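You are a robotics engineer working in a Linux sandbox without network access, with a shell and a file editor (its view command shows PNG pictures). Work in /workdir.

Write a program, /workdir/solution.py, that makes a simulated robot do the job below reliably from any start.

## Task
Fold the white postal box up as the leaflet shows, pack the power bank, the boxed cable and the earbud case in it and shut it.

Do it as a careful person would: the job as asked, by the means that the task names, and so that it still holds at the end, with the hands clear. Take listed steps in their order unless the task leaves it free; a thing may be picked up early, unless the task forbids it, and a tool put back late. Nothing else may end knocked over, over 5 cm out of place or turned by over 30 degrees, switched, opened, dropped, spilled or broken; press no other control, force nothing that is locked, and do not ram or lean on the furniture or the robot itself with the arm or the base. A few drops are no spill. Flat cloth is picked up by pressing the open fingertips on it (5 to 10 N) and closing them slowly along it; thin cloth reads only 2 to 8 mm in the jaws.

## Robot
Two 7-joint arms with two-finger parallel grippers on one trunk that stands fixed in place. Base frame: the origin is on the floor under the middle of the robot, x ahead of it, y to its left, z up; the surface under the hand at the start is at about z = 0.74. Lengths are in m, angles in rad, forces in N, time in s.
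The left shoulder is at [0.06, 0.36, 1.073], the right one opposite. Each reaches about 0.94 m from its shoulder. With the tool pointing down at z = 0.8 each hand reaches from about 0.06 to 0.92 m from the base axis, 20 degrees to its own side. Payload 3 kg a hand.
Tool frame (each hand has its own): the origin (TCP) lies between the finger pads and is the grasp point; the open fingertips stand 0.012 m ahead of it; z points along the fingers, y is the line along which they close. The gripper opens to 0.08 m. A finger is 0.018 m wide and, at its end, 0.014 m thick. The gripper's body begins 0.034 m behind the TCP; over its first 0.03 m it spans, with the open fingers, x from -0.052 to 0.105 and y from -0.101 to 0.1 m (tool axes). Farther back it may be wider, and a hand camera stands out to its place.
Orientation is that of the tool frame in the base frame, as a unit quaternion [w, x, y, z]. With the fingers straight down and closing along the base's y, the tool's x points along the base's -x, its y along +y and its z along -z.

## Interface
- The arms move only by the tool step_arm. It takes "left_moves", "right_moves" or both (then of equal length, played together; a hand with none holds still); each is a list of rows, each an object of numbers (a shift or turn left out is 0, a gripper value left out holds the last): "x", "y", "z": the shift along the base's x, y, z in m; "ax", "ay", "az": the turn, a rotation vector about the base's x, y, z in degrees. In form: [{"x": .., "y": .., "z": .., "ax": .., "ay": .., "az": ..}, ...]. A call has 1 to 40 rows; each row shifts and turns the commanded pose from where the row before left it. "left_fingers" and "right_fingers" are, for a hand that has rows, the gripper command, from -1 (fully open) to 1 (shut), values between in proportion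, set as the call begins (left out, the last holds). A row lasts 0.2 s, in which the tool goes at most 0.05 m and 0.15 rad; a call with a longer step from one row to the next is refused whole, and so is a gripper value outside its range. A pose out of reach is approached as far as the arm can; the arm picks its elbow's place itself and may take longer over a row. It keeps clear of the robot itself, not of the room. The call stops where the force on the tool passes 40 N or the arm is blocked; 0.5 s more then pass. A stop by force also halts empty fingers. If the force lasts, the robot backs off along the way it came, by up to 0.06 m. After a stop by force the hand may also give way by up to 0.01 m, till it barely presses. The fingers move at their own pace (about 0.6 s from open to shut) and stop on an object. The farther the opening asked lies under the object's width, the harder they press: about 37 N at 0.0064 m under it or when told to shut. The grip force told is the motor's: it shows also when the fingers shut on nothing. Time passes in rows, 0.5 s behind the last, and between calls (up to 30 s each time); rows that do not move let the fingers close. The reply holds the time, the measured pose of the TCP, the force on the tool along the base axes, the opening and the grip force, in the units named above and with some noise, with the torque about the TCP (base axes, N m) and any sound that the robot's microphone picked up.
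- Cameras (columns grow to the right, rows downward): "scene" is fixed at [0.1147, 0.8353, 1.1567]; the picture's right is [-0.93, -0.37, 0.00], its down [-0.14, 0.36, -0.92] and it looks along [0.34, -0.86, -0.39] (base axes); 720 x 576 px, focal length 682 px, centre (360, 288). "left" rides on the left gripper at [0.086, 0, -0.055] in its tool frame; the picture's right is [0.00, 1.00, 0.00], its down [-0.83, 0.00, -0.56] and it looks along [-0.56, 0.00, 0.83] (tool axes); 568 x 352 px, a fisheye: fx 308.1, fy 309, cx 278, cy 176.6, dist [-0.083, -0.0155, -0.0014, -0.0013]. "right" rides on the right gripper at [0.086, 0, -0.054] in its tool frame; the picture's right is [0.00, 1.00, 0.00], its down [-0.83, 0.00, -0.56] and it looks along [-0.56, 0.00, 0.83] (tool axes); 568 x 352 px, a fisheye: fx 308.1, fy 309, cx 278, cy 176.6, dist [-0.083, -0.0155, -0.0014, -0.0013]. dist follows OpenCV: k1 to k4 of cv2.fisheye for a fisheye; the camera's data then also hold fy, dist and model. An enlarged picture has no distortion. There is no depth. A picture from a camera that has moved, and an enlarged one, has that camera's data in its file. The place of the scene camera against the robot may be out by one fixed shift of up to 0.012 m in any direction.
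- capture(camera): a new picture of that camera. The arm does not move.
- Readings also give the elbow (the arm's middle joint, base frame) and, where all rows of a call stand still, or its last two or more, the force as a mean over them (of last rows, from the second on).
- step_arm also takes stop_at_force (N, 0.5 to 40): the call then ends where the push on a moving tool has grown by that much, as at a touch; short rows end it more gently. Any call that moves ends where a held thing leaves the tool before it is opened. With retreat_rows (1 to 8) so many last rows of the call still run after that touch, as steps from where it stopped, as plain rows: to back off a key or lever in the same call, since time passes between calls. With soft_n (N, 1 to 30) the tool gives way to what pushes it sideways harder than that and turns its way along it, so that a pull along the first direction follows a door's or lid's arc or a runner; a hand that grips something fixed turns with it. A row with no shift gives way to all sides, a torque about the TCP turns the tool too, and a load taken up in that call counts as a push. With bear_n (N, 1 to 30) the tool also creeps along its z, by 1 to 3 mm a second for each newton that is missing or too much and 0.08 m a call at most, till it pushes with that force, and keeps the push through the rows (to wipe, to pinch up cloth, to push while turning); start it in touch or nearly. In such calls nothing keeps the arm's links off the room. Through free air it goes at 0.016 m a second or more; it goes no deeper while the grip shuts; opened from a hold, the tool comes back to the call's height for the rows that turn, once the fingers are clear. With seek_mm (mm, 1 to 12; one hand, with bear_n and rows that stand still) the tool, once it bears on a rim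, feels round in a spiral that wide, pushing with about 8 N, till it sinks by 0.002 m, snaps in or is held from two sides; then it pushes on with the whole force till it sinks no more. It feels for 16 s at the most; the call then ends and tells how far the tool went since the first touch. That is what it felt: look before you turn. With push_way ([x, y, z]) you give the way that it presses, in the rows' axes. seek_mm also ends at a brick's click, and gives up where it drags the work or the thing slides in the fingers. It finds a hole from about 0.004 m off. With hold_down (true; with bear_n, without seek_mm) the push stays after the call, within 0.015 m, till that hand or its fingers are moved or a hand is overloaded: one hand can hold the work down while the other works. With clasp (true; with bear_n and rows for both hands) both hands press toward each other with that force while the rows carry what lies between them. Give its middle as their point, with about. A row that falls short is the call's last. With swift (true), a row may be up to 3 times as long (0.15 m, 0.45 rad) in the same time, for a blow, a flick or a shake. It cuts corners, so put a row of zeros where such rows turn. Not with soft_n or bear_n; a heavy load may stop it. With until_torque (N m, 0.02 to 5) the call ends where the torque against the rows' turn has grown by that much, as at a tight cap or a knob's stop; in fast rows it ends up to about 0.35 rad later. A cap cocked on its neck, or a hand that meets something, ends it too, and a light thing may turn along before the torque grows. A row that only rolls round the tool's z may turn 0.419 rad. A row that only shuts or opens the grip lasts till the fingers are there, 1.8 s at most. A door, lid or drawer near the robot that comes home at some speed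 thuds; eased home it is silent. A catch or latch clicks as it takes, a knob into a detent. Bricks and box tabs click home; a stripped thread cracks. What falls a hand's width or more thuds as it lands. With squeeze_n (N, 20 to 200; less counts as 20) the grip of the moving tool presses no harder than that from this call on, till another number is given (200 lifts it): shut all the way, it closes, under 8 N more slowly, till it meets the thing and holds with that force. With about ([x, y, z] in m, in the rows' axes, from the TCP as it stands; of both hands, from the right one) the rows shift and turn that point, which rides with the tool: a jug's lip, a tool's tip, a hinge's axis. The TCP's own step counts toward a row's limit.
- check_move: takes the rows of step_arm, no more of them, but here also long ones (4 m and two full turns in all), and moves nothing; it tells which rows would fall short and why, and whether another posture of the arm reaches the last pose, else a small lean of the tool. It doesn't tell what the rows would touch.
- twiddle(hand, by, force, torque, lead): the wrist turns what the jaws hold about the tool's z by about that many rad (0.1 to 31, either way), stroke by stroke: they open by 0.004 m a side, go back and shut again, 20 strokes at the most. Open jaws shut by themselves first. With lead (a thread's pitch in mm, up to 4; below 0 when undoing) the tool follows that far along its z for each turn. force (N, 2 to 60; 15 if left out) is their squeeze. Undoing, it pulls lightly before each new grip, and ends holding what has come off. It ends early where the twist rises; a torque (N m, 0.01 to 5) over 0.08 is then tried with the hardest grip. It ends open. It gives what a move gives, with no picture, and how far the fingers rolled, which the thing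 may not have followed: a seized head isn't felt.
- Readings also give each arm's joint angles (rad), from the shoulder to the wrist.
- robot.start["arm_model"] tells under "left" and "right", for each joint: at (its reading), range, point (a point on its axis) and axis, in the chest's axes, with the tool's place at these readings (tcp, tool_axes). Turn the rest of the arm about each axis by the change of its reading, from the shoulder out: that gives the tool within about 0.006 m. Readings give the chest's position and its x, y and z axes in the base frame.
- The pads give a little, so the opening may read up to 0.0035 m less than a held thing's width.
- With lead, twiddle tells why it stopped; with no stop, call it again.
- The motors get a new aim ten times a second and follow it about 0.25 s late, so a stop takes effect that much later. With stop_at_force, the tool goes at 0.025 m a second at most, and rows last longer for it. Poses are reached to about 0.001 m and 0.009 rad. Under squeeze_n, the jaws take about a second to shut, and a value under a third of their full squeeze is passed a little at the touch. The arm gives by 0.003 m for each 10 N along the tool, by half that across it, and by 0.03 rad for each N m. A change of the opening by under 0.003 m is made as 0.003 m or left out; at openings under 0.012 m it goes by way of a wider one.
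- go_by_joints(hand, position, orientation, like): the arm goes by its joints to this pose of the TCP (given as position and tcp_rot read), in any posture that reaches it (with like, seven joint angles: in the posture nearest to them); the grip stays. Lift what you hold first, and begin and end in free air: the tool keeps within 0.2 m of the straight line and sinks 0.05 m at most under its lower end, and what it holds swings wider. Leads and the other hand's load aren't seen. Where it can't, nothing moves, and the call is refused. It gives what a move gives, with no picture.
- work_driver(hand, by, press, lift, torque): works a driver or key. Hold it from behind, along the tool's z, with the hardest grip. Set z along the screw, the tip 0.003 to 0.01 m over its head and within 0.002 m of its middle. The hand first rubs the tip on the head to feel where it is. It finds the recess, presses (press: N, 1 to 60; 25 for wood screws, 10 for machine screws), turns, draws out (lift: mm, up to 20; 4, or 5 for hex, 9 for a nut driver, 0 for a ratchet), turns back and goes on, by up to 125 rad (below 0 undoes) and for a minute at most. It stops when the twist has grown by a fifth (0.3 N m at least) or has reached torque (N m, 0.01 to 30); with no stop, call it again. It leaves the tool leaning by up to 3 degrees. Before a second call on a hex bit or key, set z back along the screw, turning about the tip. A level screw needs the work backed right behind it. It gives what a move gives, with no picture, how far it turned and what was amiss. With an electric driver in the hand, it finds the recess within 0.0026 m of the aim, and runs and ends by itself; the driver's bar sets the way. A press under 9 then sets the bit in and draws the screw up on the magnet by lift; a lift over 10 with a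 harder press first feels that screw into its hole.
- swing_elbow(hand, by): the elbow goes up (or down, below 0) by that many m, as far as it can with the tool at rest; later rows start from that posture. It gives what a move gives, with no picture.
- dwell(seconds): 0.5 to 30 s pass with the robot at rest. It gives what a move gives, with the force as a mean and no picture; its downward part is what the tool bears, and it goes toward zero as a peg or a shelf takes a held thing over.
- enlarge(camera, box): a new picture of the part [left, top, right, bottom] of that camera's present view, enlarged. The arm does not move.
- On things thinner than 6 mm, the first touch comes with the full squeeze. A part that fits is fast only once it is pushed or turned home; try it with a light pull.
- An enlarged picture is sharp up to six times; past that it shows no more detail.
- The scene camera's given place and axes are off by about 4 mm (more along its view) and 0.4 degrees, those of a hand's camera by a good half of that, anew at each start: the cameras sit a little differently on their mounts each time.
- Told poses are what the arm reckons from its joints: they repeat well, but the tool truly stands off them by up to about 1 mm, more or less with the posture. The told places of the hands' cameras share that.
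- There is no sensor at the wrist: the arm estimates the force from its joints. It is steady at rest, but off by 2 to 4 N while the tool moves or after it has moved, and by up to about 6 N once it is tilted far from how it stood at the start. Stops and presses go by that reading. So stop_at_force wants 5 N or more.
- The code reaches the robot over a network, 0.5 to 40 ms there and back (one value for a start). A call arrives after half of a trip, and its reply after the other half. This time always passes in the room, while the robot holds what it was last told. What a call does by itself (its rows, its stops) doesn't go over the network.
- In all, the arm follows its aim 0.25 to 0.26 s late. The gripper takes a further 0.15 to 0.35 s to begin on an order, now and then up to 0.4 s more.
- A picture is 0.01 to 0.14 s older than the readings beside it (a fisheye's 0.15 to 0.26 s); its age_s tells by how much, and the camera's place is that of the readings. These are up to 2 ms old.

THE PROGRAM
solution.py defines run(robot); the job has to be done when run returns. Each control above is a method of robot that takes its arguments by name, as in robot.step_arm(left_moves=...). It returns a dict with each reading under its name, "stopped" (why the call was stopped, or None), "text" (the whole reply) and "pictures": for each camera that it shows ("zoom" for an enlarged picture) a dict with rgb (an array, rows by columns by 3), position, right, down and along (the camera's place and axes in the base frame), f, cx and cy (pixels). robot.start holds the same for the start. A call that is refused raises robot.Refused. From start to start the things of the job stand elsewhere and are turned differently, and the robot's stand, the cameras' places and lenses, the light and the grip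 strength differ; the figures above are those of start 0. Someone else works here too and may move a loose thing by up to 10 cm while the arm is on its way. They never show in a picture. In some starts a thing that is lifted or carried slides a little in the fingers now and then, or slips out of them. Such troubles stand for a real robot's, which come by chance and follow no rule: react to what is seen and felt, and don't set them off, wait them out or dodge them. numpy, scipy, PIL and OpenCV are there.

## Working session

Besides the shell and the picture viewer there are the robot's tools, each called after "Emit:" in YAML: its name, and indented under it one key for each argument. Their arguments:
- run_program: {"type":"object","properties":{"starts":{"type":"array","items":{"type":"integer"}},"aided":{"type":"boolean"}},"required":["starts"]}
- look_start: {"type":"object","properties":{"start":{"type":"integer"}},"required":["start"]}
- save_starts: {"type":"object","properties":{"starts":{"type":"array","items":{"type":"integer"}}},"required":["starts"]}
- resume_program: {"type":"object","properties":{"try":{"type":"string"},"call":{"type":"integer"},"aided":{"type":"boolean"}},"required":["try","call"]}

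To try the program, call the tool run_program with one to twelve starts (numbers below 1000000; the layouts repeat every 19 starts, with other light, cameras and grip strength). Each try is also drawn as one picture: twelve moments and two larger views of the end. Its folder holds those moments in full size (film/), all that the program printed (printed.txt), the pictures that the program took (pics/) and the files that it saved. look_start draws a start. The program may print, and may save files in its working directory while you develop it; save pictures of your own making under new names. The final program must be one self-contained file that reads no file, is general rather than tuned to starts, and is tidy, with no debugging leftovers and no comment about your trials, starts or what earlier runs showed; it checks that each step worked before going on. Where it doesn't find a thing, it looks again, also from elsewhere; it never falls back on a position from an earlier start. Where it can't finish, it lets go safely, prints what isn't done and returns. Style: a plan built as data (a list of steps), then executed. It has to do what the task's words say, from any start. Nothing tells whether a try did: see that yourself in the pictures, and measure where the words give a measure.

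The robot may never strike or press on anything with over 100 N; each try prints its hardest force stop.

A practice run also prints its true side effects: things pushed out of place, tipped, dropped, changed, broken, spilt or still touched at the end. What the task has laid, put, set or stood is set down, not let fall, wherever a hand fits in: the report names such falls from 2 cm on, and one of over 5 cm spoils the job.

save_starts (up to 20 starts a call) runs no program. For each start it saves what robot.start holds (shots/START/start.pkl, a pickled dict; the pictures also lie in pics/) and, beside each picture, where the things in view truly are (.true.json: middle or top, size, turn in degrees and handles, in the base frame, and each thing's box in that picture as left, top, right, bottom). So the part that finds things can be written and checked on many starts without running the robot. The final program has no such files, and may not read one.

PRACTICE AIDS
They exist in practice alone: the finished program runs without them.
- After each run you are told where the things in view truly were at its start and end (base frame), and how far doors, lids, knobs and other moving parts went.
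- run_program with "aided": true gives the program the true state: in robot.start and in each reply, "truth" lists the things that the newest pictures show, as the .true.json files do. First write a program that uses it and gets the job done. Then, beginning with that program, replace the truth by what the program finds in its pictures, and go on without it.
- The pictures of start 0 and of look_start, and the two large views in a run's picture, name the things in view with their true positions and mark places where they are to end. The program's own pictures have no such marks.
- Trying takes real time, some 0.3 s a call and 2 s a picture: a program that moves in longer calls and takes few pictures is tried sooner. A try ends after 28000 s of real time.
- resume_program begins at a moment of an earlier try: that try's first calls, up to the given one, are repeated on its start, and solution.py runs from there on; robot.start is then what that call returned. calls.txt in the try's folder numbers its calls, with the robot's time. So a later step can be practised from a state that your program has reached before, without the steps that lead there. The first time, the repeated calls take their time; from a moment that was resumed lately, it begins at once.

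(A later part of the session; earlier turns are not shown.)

```bash
cd /workdir && wc -l dev/core.py dev/eyes.py dev/fold.py && cat dev/core.py
```

```text
  151 dev/core.py
  283 dev/eyes.py
  887 dev/fold.py
 1321 total
"""Fold the postal box, pack the three things in it and shut it."""
from collections import namedtuple
from contextlib import suppress
from itertools import product

import cv2
import numpy as np
from scipy.ndimage import binary_fill_holes
from scipy.optimize import least_squares
from scipy.spatial.transform import Rotation

HANDS = ("left", "right")
TABLE_Z = 0.74
DOWN = np.diag([-1.0, 1.0, -1.0])
ELBOW_UP = [0.0, -0.3, 0.0, 2.6, 0.0, 0.85, 0.0]
ELBOW_OUT = [-1.0, 0.65, 1.35, 2.5, -0.85, 0.85, 0.97]      # leaves room for the other wrist
TIP = 12            # the fingertips stand this far ahead of the TCP
SHOULDER = (0.06, 0.36)
ELBOW_ROOM = 0.305  # nearer to its shoulder than this, a hand can only stay low over the table
REACH = 0.785       # and farther from it, the wrist doesn't get


def sin(degrees):
    return np.sin(np.radians(degrees))


def cos(degrees):
    return np.cos(np.radians(degrees))


def turn(axis, degrees):
    return Rotation.from_euler(axis, degrees, degrees=True).as_matrix()


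def steps(first, last, most):
    """Values from first to last, both included, at most `most` apart."""
    return np.linspace(first, last, int(np.ceil(abs(last - first) / most)) + 1)


def off_shoulder(place):
    """The shortest shift that gives the elbow room with the hand at `place`."""
    way = np.array([place[0] - SHOULDER[0], place[1] - np.copysign(SHOULDER[1], place[1]), 0])
    return way * max(ELBOW_ROOM / np.linalg.norm(way) - 1, 0)


class Failed(Exception):
    """A step did not do what it should."""


class Slipped(Failed):
    """A move ended because what was between the jaws came free."""


# ---------------------------------------------------------------- moving the arms

class Arms:
    """Turns lists of poses (place in m, rotation matrix) into rows for step_arm."""

    def __init__(self, robot):
        self.robot = robot
        self.last, self.sounds = robot.start, ""
        self.aim = {hand: self.pose(hand) for hand in HANDS}

    def pose(self, hand):
        w, x, y, z = self.last[hand + "_tcp_rot"]
        return np.array(self.last[hand + "_position"]), Rotation.from_quat([x, y, z, w]).as_matrix()

    def force(self, hand):
        return np.array(self.last[hand + "_force"])

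    def opening(self, hand):
        return 1000 * self.last[hand + "_opening"]

    def rows(self, hand, poses, pace, spin):
        """The poses passed row by row, no more than `pace` mm and `spin` degrees apart."""
        out, (p, r) = [], self.aim[hand]
        for q, s in poses:
            w = Rotation.from_matrix(s @ r.T).as_rotvec()
            n = int(np.ceil(max(1e-6, 1000 * np.linalg.norm(q - p) / pace, np.degrees(np.linalg.norm(w)) / spin)))
            out += [(p + (q - p) * k / n, Rotation.from_rotvec(w * k / n).as_matrix() @ r) for k in range(1, n + 1)]
            p, r = q, s
        return out

    def deltas(self, hand, path):
        out, (p, r) = [], self.aim[hand]
        for q, s in path:
            w = Rotation.from_matrix(s @ r.T).as_rotvec(degrees=True)
            out.append(dict(zip(("x", "y", "z", "ax", "ay", "az"), map(float, (*(q - p), *w)))))
            p, r = q, s
        return out

    def move(self, goals, pace=40, spin=8, jaws=None, rest=0, **options):
        """Takes each hand of `goals` through its poses; `jaws` gives openings in mm."""
        paths = {hand: self.rows(hand, poses or [self.aim[hand]], pace, spin) for hand, poses in goals.items()}
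        length = max(map(len, paths.values())) + rest
        paths = {hand: path + [path[-1]] * (length - len(path)) for hand, path in paths.items()}
        for hand, width in (jaws or {}).items():
            options[hand + "_fingers"] = float(1 - width / 40)
        for i in range(0, length, 40):
            moves = {hand + "_moves": self.deltas(hand, path[i:i + 40]) for hand, path in paths.items()}
            self.last = self.robot.step_arm(**moves, **options)
            self.sounds += str(self.last.get("heard", ""))
            trouble = self.last["stopped"] or next((v for k, v in self.last.items() if "out of reach" in k), None)
            if trouble:
                self.aim.update({hand: self.pose(hand) for hand in paths})
                raise (Slipped if "left the tool" in trouble else Failed)("the arm stopped: %s" % trouble)
            self.aim.update({hand: path[i:i + 40][-1] for hand, path in paths.items()})

    def by_joints(self, hand, pose, posture, roll):
        """Takes the hand to the pose, if possible in that posture, with the wrist turned on by `roll` degrees."""
        x, y, z, w = map(float, Rotation.from_matrix(pose[1]).as_quat())
        like = [*posture[:6], posture[6] + float(np.radians(roll))]
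        for _ in range(2):
            with suppress(self.robot.Refused):
                self.last = self.robot.go_by_joints(hand=hand, position=pose[0].tolist(), orientation=[w, x, y, z], like=like)
                self.aim[hand] = self.pose(hand)
                return
            self.move({hand: [pose]})

    def grip(self, hand, width, **options):
        self.move({hand: []}, jaws={hand: width}, **options)

    def wait(self, seconds):
        self.last = self.robot.dwell(seconds=seconds)


class Frame:
    """The box's own axes, in mm: origin on the table under the middle of its floor, x away from
    the robot, y toward the lid. With the lid on the robot's right they are a mirror image, and
    the two arms swap their parts."""

    def __init__(self, x, y, yaw):
        self.x, self.y, self.yaw = x, y, yaw
        self.mirror = 1 if cos(yaw) > 0 else -1
        self.origin = np.array([x, y, TABLE_Z])
        self.axes = turn("z", yaw) @ np.diag([self.mirror, 1, 1])
        self.lid_hand, self.front_hand = HANDS[::self.mirror]

    def world(self, point):
        return self.origin + np.asarray(point, float) @ self.axes.T / 1000

    def local(self, point):
        return 1000 * (np.asarray(point, float) - self.origin) @ self.axes

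    def pose(self, point, yaw, lean=(0, 0), part=(0, 0)):
        """The tool's pose that puts a part of the fingertips at `point`. The fingers point down, the
        camera is toward -x turned by `yaw`, and the wrist leans toward +x and +y by `lean` degrees.
        `part` is the way from the middle of the tips to that part, before the leaning."""
        tilt = turn("y", lean[0]) @ turn("x", -lean[1])
        place = np.asarray(point, float) - tilt @ [*part, -TIP]
        return self.world(place), self.axes @ tilt @ turn("z", yaw) @ DOWN @ np.diag([1, self.mirror, 1])
```

```bash
cd /workdir && sed -n 1,420p dev/fold.py
```

```text
# ---------------------------------------------------------------- the job

FINGER = 14                     # a fingertip's thickness
SAFE = 80                       # the fingertips travel at this height
LOW = 34                        # and at this one close to a shoulder
HOLD = 26                       # the force in N that holds the box down against a push on a flap's edge
GRIP = 6                        # an item is held with the fingertips this far over its bottom
FRONT = (45, 6.9, 43.5)         # front wall, wall top and inner wall
LOCKED = {"front wall": 89.5, "wall top": 82, "inner wall": 97,
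          **{word + name: 90 for word in SIDES.values() for name in ("side", "front ear")}}
ANY_ANGLE = range(124)
BERTHS = {                      # where each item's middle is to lie, and how far behind that it is gripped
    "earbud case": (0, -27, 0), "power bank": (-49, 3, 18), "boxed cable": (49, 3, 18),
}
ROOM = Frame(0, 0, 0)
OWN_SIDE = dict(zip(HANDS, (1, -1)))
OTHER = dict(zip(HANDS, HANDS[::-1]))

# What a stretch of work needs, in the box's axes: the rectangles that have to
# be free of items, and the outermost points that each wrist is taken to.
Work = namedtuple("Work", "room lid_wrist front_wrist")
ON_FRONT = Work([(-195, 195, -250, 375), (-90, 90, -315, 0)], [(0, 55)], [(-150, -150), (157, -88)])
ON_BACK = Work([(-195, 195, -130, 375)], [], [(157, 88), (104, 156)])
ON_LID = Work(ON_BACK.room, [(-65, 372), (106, 317), (49, 21)], [(49, 21), (0, 102)])


def from_shoulder(hand, places):
    return np.linalg.norm(places - np.multiply(SHOULDER, (1, OWN_SIDE[hand])), axis=-1)


def chain(lengths, angles):
    """The end of a row of panels folded by `angles`: how far out, how high, and its slope."""
    slopes = np.cumsum(angles)
    return np.dot(lengths, cos(slopes)), np.dot(lengths, sin(slopes)), slopes[-1]


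def patch(polygons, margin=0):
    """The cells of GRID within `margin` mm of these polygons."""
    free = np.ones(GRID.shape[:2], np.uint8)
    for polygon in polygons:
        cv2.fillPoly(free, [cells(polygon)], 0)
    return cv2.distanceTransform(free, cv2.DIST_L2, 5) * CELL * 1000 <= margin


def rectangle(frame, left, right, front, back):
    return frame.world([(left, front, 0), (right, front, 0), (right, back, 0), (left, back, 0)])


def footprint(state, margin):
    return patch([rim for rim, _ in folded(state).values()], margin)


def require(condition, complaint):
    if not condition:
        raise Failed(complaint)


class Flap:
    """A flap's place, and how the outer finger's pad meets its edge."""

    def __init__(self, box, hinge, out, yaw, aside, width=80, toe=0):
        """The wrist leans `aside` degrees toward the camera, so that one corner of the pad is the lowest,
        and the hand is turned by `toe` degrees, so that this corner is also the first to meet the edge."""
        self.box, self.hinge, self.out = box, np.array(hinge), np.array(out)
        self.yaw, self.aside, self.width = yaw, aside, width
        self.outward = box.axes @ [*out, 0]
        self.toe = turn("z", toe * box.mirror * (cos(yaw) * out[1] - sin(yaw) * out[0]))

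    def pose(self, along, up, tilt=1.5):
        """The tool's pose with the pad's corner that far out from the hinge and that high."""
        camera, point = -np.array([cos(self.yaw), sin(self.yaw)]), (*(self.hinge + along * self.out), up)
        part = self.width / 2 * self.out + 8.5 * np.sign(self.aside) * camera
        (place, rot), corner = self.box.pose(point, self.yaw, self.aside * camera + tilt * self.out, part), self.box.world(point)
        return corner + self.toe @ (place - corner), self.toe @ rot

    def corner(self, pose):
        """How far out and how high the pad's corner is with the tool at `pose`."""
        place, rot = self.pose(0, 0)
        point = self.box.local(pose[0] + pose[1] @ rot.T @ (self.box.world((*self.hinge, 0)) - place))
        return (point[:2] - self.hinge) @ self.out, point[2]


class Job:
    def __init__(self, robot):
        self.robot, self.arms = robot, Arms(robot)
        self.state = dict.fromkeys([*PLACE, *PANELS, *MOUNTS["left"], *MOUNTS["right"]], 0.0)
        self.unsure = {}            # panels moved since the last look, and the angles that they may stand at
        self.items = {}             # where each item was last seen
        self.holds = {}             # where each hand holds the box down
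        self.load = None            # how to put back the item that is being carried
        self.postures = ELBOW_OUT, ELBOW_OUT        # of the arms at the lid's end and at the front
        self.table = self.within = self.target = self.room = None
        self.attempt = 0

    @property
    def box(self):
        return placed(self.state)

    # ------------------------------------------------------------ getting about

    def go(self, hand, poses, **options):
        self.holds.pop(hand, None)
        self.arms.move({hand: poses}, **options)

    def insist(self, hand, pose, **options):
        """Goes on to the pose although the card, slipping between the fingers, ends the move early."""
        for _ in range(20):
            with suppress(Slipped):
                return self.go(hand, [pose], **options)
        raise Failed("the hand doesn't get on")

    def raised(self, pose, height):
        return np.array([*pose[0][:2], max(pose[0][2], TABLE_Z + (height + TIP) / 1000)]), pose[1]

    def rise(self, hand, height=SAFE, **options):
        shift = off_shoulder(self.arms.aim[hand][0])
        if np.linalg.norm(shift) > 0.005:
            place, rot = self.raised(self.arms.aim[hand], LOW)
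            self.insist(hand, (place, rot), **options)
            self.insist(hand, (place + shift, rot), **options)
        above = self.raised(self.arms.aim[hand], height)
        if above[0][2] > self.arms.aim[hand][0][2] + 0.002:
            self.insist(hand, above, **options)

    def in_lane(self, pose, y):
        """The same pose at travelling height in the lane at y, off the other hand."""
        x, _, z = self.box.local(pose[0])
        return self.raised((self.box.world((x, y, z)), pose[1]), SAFE)

    def leave(self, hand, lane):
        self.rise(hand)
        self.go(hand, [self.in_lane(self.arms.aim[hand], lane)])

    def park(self, hand, y, yaw, posture=ELBOW_OUT):
        """Takes the hand aside and gives its arm a fresh posture there."""
        pose = placed({**self.target, "x": max(self.target["x"], 0.46)}).pose((0, y, max(170, self.height("floor") + 45)), yaw)
        with suppress(Failed):
            self.rise(hand)
            self.go(hand, [(pose[0], self.arms.aim[hand][1])], jaws={hand: 80})
        require(self.arms.pose(hand)[0][2] > TABLE_Z + SAFE / 1000, "the hand doesn't come clear of the box")
        self.arms.by_joints(hand, pose, posture, -abs(yaw))

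    def freshen(self, *postures):
        self.postures = postures or self.postures
        for hand in HANDS:
            with suppress(Failed):
                self.rise(hand, pace=15)
        self.park(self.box.lid_hand, 330, -90, self.postures[0])
        self.park(self.box.front_hand, -135, 90, self.postures[1])

    def press(self, hand, spot, yaw, lean, force, width=80):
        """Brings the fingertips down on the flat card, till they press straight down with that force."""
        def at(height):
            return self.box.pose((*spot, height), yaw, lean)

        hop = 14 if np.linalg.norm(self.arms.aim[hand][0] - at(0)[0]) < 0.03 else SAFE
        self.rise(hand, hop)
        self.go(hand, [at(hop)], jaws={hand: width})
        self.go(hand, [at(14)], pace=25)
        free = self.arms.force(hand) * [1, 1, 0]
        self.go(hand, [at(2 * HALF - 0.2 * force)], pace=4, rest=1)
        for _ in range(3):
            lack = [0, 0, force] - (self.arms.force(hand) - free)
            if np.abs(lack).max() < 3:
                break
            place, rot = self.arms.aim[hand]
            self.go(hand, [(place - lack * [0.0003, 0.0003, 0.00025], rot)], pace=3, rest=1)

    def hold(self, hand, spot, yaw, lean, force, width=80):
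        """One hand holds the box down there, and the other looks where the box lies then."""
        if self.holds.get(hand) != (spot, yaw, lean):
            self.stand_back(OTHER[hand])
            self.press(hand, spot, yaw, lean, force, width)
            self.look(OTHER[hand])
            off = self.arms.pose(hand)[0] - self.box.pose((*spot, 0), yaw, lean)[0]
            require(np.linalg.norm(off[:2]) < 0.008, "the box has moved")
            self.holds[hand] = spot, yaw, lean

    def let_go(self):
        """Puts back what is carried, and takes the hands off the box and apart, the higher one first."""
        if self.load and self.in_jaws(*self.load[:2]):
            with suppress(Failed):
                self.put(*self.load)
        self.load = None
        for hand in sorted(HANDS, key=lambda hand: -self.arms.pose(hand)[0][2]):
            self.arms.aim[hand], opening = self.arms.pose(hand), self.arms.opening(hand)
            with suppress(Failed):
                if opening > 3:
                    self.insist(hand, self.arms.aim[hand], jaws={hand: 80 if self.unsure else min(opening + 7, 80)}, squeeze_n=200)
                self.rise(hand, pace=15)
                place, rot = self.arms.aim[hand]
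                place = place + [0, 0.04 * OWN_SIDE[hand], 0]
                self.insist(hand, (place + off_shoulder(place), rot))

    # ------------------------------------------------------------ looking

    def picture(self, hand):
        own, other, jaw = self.arms.pose(hand), self.arms.pose(OTHER[hand]), self.arms.opening(hand) / 2
        hidden = [block(other, (-36, 36), (-104, 104), (-125, -32)), block(other, (-55, 55), (-55, 55), (-300, -50))]
        hidden += [block(own, (-11, 11), (max(jaw - 2, 30) * side, 66 * side), (-30, 13)) for side in SIDES]
        return Picture(hand, self.robot.capture(camera=hand)["pictures"][hand], self.state, hidden)

    def stand_back(self, hand, view=None):
        """Takes the hand to where it sees the box from its own end and is out of the other's way."""
        view = view or (self.box.pose((0, -135, 170), 90) if hand == self.box.front_hand else self.box.pose((0, 330, 170), -90))
        (place, rot), view = self.arms.aim[hand], (view[0] + off_shoulder(view[0]), view[1])
        if np.linalg.norm(place - view[0]) > 0.01 or np.abs(rot - view[1]).max() > 0.05:
            self.go(hand, [self.raised((place, rot), SAFE), (view[0], rot), view], jaws={hand: 80}, rest=1)

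    def believe(self, guess, pictures):
        """Measures where the box lies and how the panels stand that were moved, if the pictures bear that out."""
        hidden = self.holds and "front wall" in self.unsure     # too little else shows beside the holding hand
        state = measured(guess, pictures, self.unsure, {} if hidden else PLACE)
        on_edge, on_card, on_table = sum(picture.agreement(state) for picture in pictures) / len(pictures)
        require(on_edge > 50 and on_table < 0.08 * on_card, "the box doesn't lie as expected")
        self.state, self.unsure = state, {}

    def views(self, *hands):
        for hand in hands:
            self.stand_back(hand)
        return list(map(self.picture, hands))

    def look(self, *hands):
        self.believe(self.state, self.views(*hands))

    def look_over_lid(self):
        """Looks from above the lid, whose raised flap would hide it from farther back."""
        self.stand_back(self.box.lid_hand, self.box.pose((0, 220, 190), -90, (0, -15)))
        self.believe(self.state, [self.picture(self.box.lid_hand)])

    def find_box_again(self, pictures):
        found = find_box(self.state, pictures, self.state["yaw"] + steps(-45, 45, 3), self.table)
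        self.believe(max(self.state, found, key=lambda state: likeness(state, pictures)), pictures)

    def height(self, name):
        """How high the panel and what hangs on it reach over the flat card."""
        faces = folded(self.state)
        top = max(faces[panel][0][:, 2].max() for panel in hanging_on(name) if "ear" not in panel.split())
        return 1000 * (top - TABLE_Z) - HALF

    def overview(self):
        """Pictures of the whole table from high above; each attempt takes them from elsewhere."""
        pictures, y = [], 200 + 50 * (self.attempt % 3)
        self.holds.clear()
        self.arms.move({hand: [self.raised(self.arms.aim[hand], 350)] for hand in HANDS}, jaws=dict.fromkeys(HANDS, 80))
        for x, lean in ((470, 0), (410, 22)):
            self.arms.move({hand: [ROOM.pose((x, y * side, 390), 0, (lean, 0))] for hand, side in OWN_SIDE.items()}, rest=1)
            pictures += map(self.picture, HANDS)
        return pictures

    def find_items(self, pictures):
        """Notes where the pictures show the items, and returns the names of those that they don't."""
        lost = []
        for name in ITEMS:
            places = [place for picture in pictures for place in [find_item(self.state, picture, name, self.within)] if place]
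            if places:
                self.items[name] = min(places, key=lambda place: place.doubt)
            else:
                lost.append(name)
        return lost

    def survey(self):
        """Finds the blank, the table's free top and the items, and learns from the blank how the cameras sit."""
        pictures = self.overview()
        for hand, side in OWN_SIDE.items():
            self.arms.by_joints(hand, ROOM.pose((450, 200 * side, 230), -90 * side), ELBOW_OUT, -90)
        self.arms.wait(0.5)
        close_ups = list(map(self.picture, HANDS))
        state = fitted(find_box(self.state, pictures, range(-178, 180, 3), True), pictures, PLACE)
        mounts = {key: 2.5 if i < 3 else 0.3 for hand in HANDS for i, key in enumerate(MOUNTS[hand])}
        self.believe(fitted(state, pictures + close_ups, {**PLACE, **mounts}, (6, 3, 2)), pictures + close_ups)
        self.table, self.within = find_table(self.state, pictures)
        lost = self.find_items(pictures + close_ups)
        require(not lost, "not found: " + ", ".join(lost))

    def take_stock(self):
        """After a mishap: lets go, finds the box and the items anew, and puts the box back where it is worked."""
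        self.let_go()
        if not self.target:
            return
        self.freshen()
        pictures = self.overview()
        self.find_items(pictures)
        self.find_box_again(pictures)
        self.freshen()
        self.look(*HANDS)
        if self.state["back wall"] < 20 and self.astray() > 30:
            self.clear_the_way()
            self.drag()

    # ------------------------------------------------------------ making room

    def outline_of(self, name):
        (length, width), item = ITEMS[name], self.items[name]
        return rectangle(Frame(*item.middle, item.angle), -length / 2, length / 2, -width / 2, width / 2)

    def on_the_way(self, share):
        """The state with the box dragged that share of the way to its target."""
        spin = (self.target["yaw"] - self.state["yaw"] + 180) % 360 - 180
        return {**self.state, "yaw": self.state["yaw"] + share * spin,
                **{key: self.state[key] + share * (self.target[key] - self.state[key]) for key in "xy"}}

    def astray(self):
        """How far the box's ends lie off their target; along the box it matters half as much."""
        ends = np.array([(0, -175, 0), (0, 300, 0)])
        return np.abs((placed(self.target).local(self.box.world(ends)) - ends) * (1, 0.5, 0)).max()

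    def make_room(self, work):
        """Picks a place for the box where the hands reach all that this work needs, and clears it."""
        def cost(target):
            box, strain = placed(target), 0
            cramped = patch([rectangle(box, -168, 202, -195, 320)]) & ~self.table
            for hand, points in ((box.lid_hand, work.lid_wrist), (box.front_hand, work.front_wrist)):
                for point in points:
                    distance = from_shoulder(hand, box.world((*point, 0))[:2])
                    strain += max(ELBOW_ROOM - distance, 0, distance - REACH)
            return abs(target["x"] - wish["x"]) + abs(target["y"] - wish["y"]) / 2 + CELL * cramped.sum() / 20 + 30 * strain

        mirror, self.room = self.box.mirror, work.room
        wish = self.target or {"x": 0.5, "y": -0.06 * mirror, "yaw": 90 - 90 * mirror}
        self.target = min(({**wish, "x": x, "y": y * mirror} for x in steps(0.35, 0.72, 0.005) for y in steps(-0.26, 0.08, 0.01)), key=cost)
        self.clear_the_way()

    def clear_the_way(self):
        """Sets aside the items that lie where the box is dragged and worked, or too close to a shoulder."""
        needed = patch([rectangle(placed(self.target), *sides) for sides in self.room])
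        for share in steps(0, 1, 0.2):
            needed |= footprint(self.on_the_way(share), 20)
        for name in sorted(ITEMS, key=lambda name: -abs(self.items[name].middle[1])):
            in_the_way = (patch([self.outline_of(name)]) & needed).any() or off_shoulder(self.items[name].middle).any()
            if in_the_way and not self.in_box(name):
                hand, lean = self.approach(name)
                taken = needed | ~self.table | patch([self.outline_of(other) for other in ITEMS if other != name], 15)
                room = cv2.distanceTransform(np.uint8(~taken), cv2.DIST_L2, 5) * CELL * 1000
                handy = (GRID[..., 0] > 0.39) & (np.abs(GRID[..., 1] - 0.35 * OWN_SIDE[hand]) < 0.27) & (from_shoulder(hand, GRID) < 0.74)
                spots = GRID[handy & (room > ITEMS[name][0] / 2 + 20)]
                require(len(spots), "there is no room for the %s" % name)
                spot = spots[np.linalg.norm(spots - self.items[name].middle, axis=1).argmin()]
                self.pick(hand, name, LOW)
                self.put(hand, name, ROOM.pose((*1000 * spot, 0), 0, (lean, 0)), LOW)
                self.withdraw(hand)

    def drag(self):
        """Drags the box to its target with fingertips pressed on it. Once walls stand in the way one hand has to do.
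        The wrists go ahead of the fingertips, which would otherwise dig in."""
        grips, ways = {self.box.lid_hand: ((0, 205), -90)}, {}
        if self.height("floor") < 30:
            grips[self.box.front_hand] = (0, -50), 90
        else:
            self.withdraw(self.box.front_hand)
        for hand, (spot, yaw) in grips.items():
            lean = 0, 8 * np.sign(self.box.local(placed(self.target).world((*spot, 0)))[1] - spot[1])
            self.press(hand, spot, yaw, lean, 11, 60)
            way = [placed(self.on_the_way(share)).pose((*spot, 0), yaw, lean) for share in steps(0, 1, min(2 / self.astray(), 0.5))]
            ways[hand] = [(place + self.arms.aim[hand][0] - way[0][0], rot) for place, rot in way]
        self.arms.move(ways)
        self.arms.move({hand: [self.raised(self.arms.aim[hand], SAFE)] for hand in grips}, pace=20)
        self.state = self.on_the_way(1)
        self.freshen()
        self.find_box_again(self.views(*HANDS))

    def square_up(self, tolerance):
        self.freshen()
        self.look(self.box.front_hand)
        for limit in (tolerance, 7, tolerance, tolerance):
            if self.astray() <= limit:
                break
            self.drag()
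        require(self.astray() < tolerance + 5, "the box doesn't follow the fingers")

    # ------------------------------------------------------------ handling the items

    def withdraw(self, hand):
        """Takes the hand up and to its own side, clear of the leaflet."""
        self.rise(hand, 170)
        place, rot = self.arms.aim[hand]
        self.go(hand, [(np.array([max(self.target["x"], 0.43), 0.33 * OWN_SIDE[hand], place[2]]), rot)])

    def in_jaws(self, hand, name):
        return abs(self.arms.opening(hand) - ITEMS[name][1]) < 5

    def look_at(self, hand, name):
        near = np.linalg.norm(GRID - self.items[name].middle, axis=-1) < 0.17
        seen = find_item(self.state, self.picture(hand), name, self.within & near)
        require(seen, "the %s isn't where it was expected" % name)
        self.items[name] = seen

    def approach(self, name, offset=0):
        """Brings a hand over the item, `offset` mm from its middle toward what is to be its back end. Close to
        the shoulder the wrist leans away from it, along the item. Returns the hand and that lean."""
        hand = HANDS[int(self.items[name].middle[1] < 0)]
        side, blocked = OWN_SIDE[hand], self.within & ~self.table
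        toward_camera = offset if hand == self.box.lid_hand else -offset

        def lean(yaw):
            return 20 * np.sign(off_shoulder(self.items[name].middle) @ (cos(yaw), sin(yaw), 0))

        def over(height, yaw):
            item = self.items[name]
            yaw += (item.angle - yaw + 90) % 180 - 90
            along = np.array([cos(yaw), sin(yaw)])
            return ROOM.pose((*(1000 * item.middle - toward_camera * along), height), yaw, lean(yaw) * along)

        def beside(height):
            place, rot = over(height, yaw)
            return place + off_shoulder(place), rot

        def awkward(yaw):
            place, rot = over(0, yaw)
            return abs(yaw * side + 60) + (patch([[place, place + 0.1 * rot[:, 0]]], 30) & blocked).sum()

        self.withdraw(OTHER[hand])
        self.withdraw(hand)
        yaw = min((y for y in self.items[name].angle + np.array([-360, -180, 0, 180]) if -180 < y * side < 60), key=awkward)
        (x, _, _), (place, rot) = self.arms.aim[hand][0], beside(170)
        self.arms.by_joints(hand, (self.arms.aim[hand][0], rot), ELBOW_UP, yaw * side)
        self.go(hand, [(np.array([x, *place[1:]]), rot), beside(150)], jaws={hand: 80}, squeeze_n=200, rest=3)
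        self.look_at(hand, name)
```

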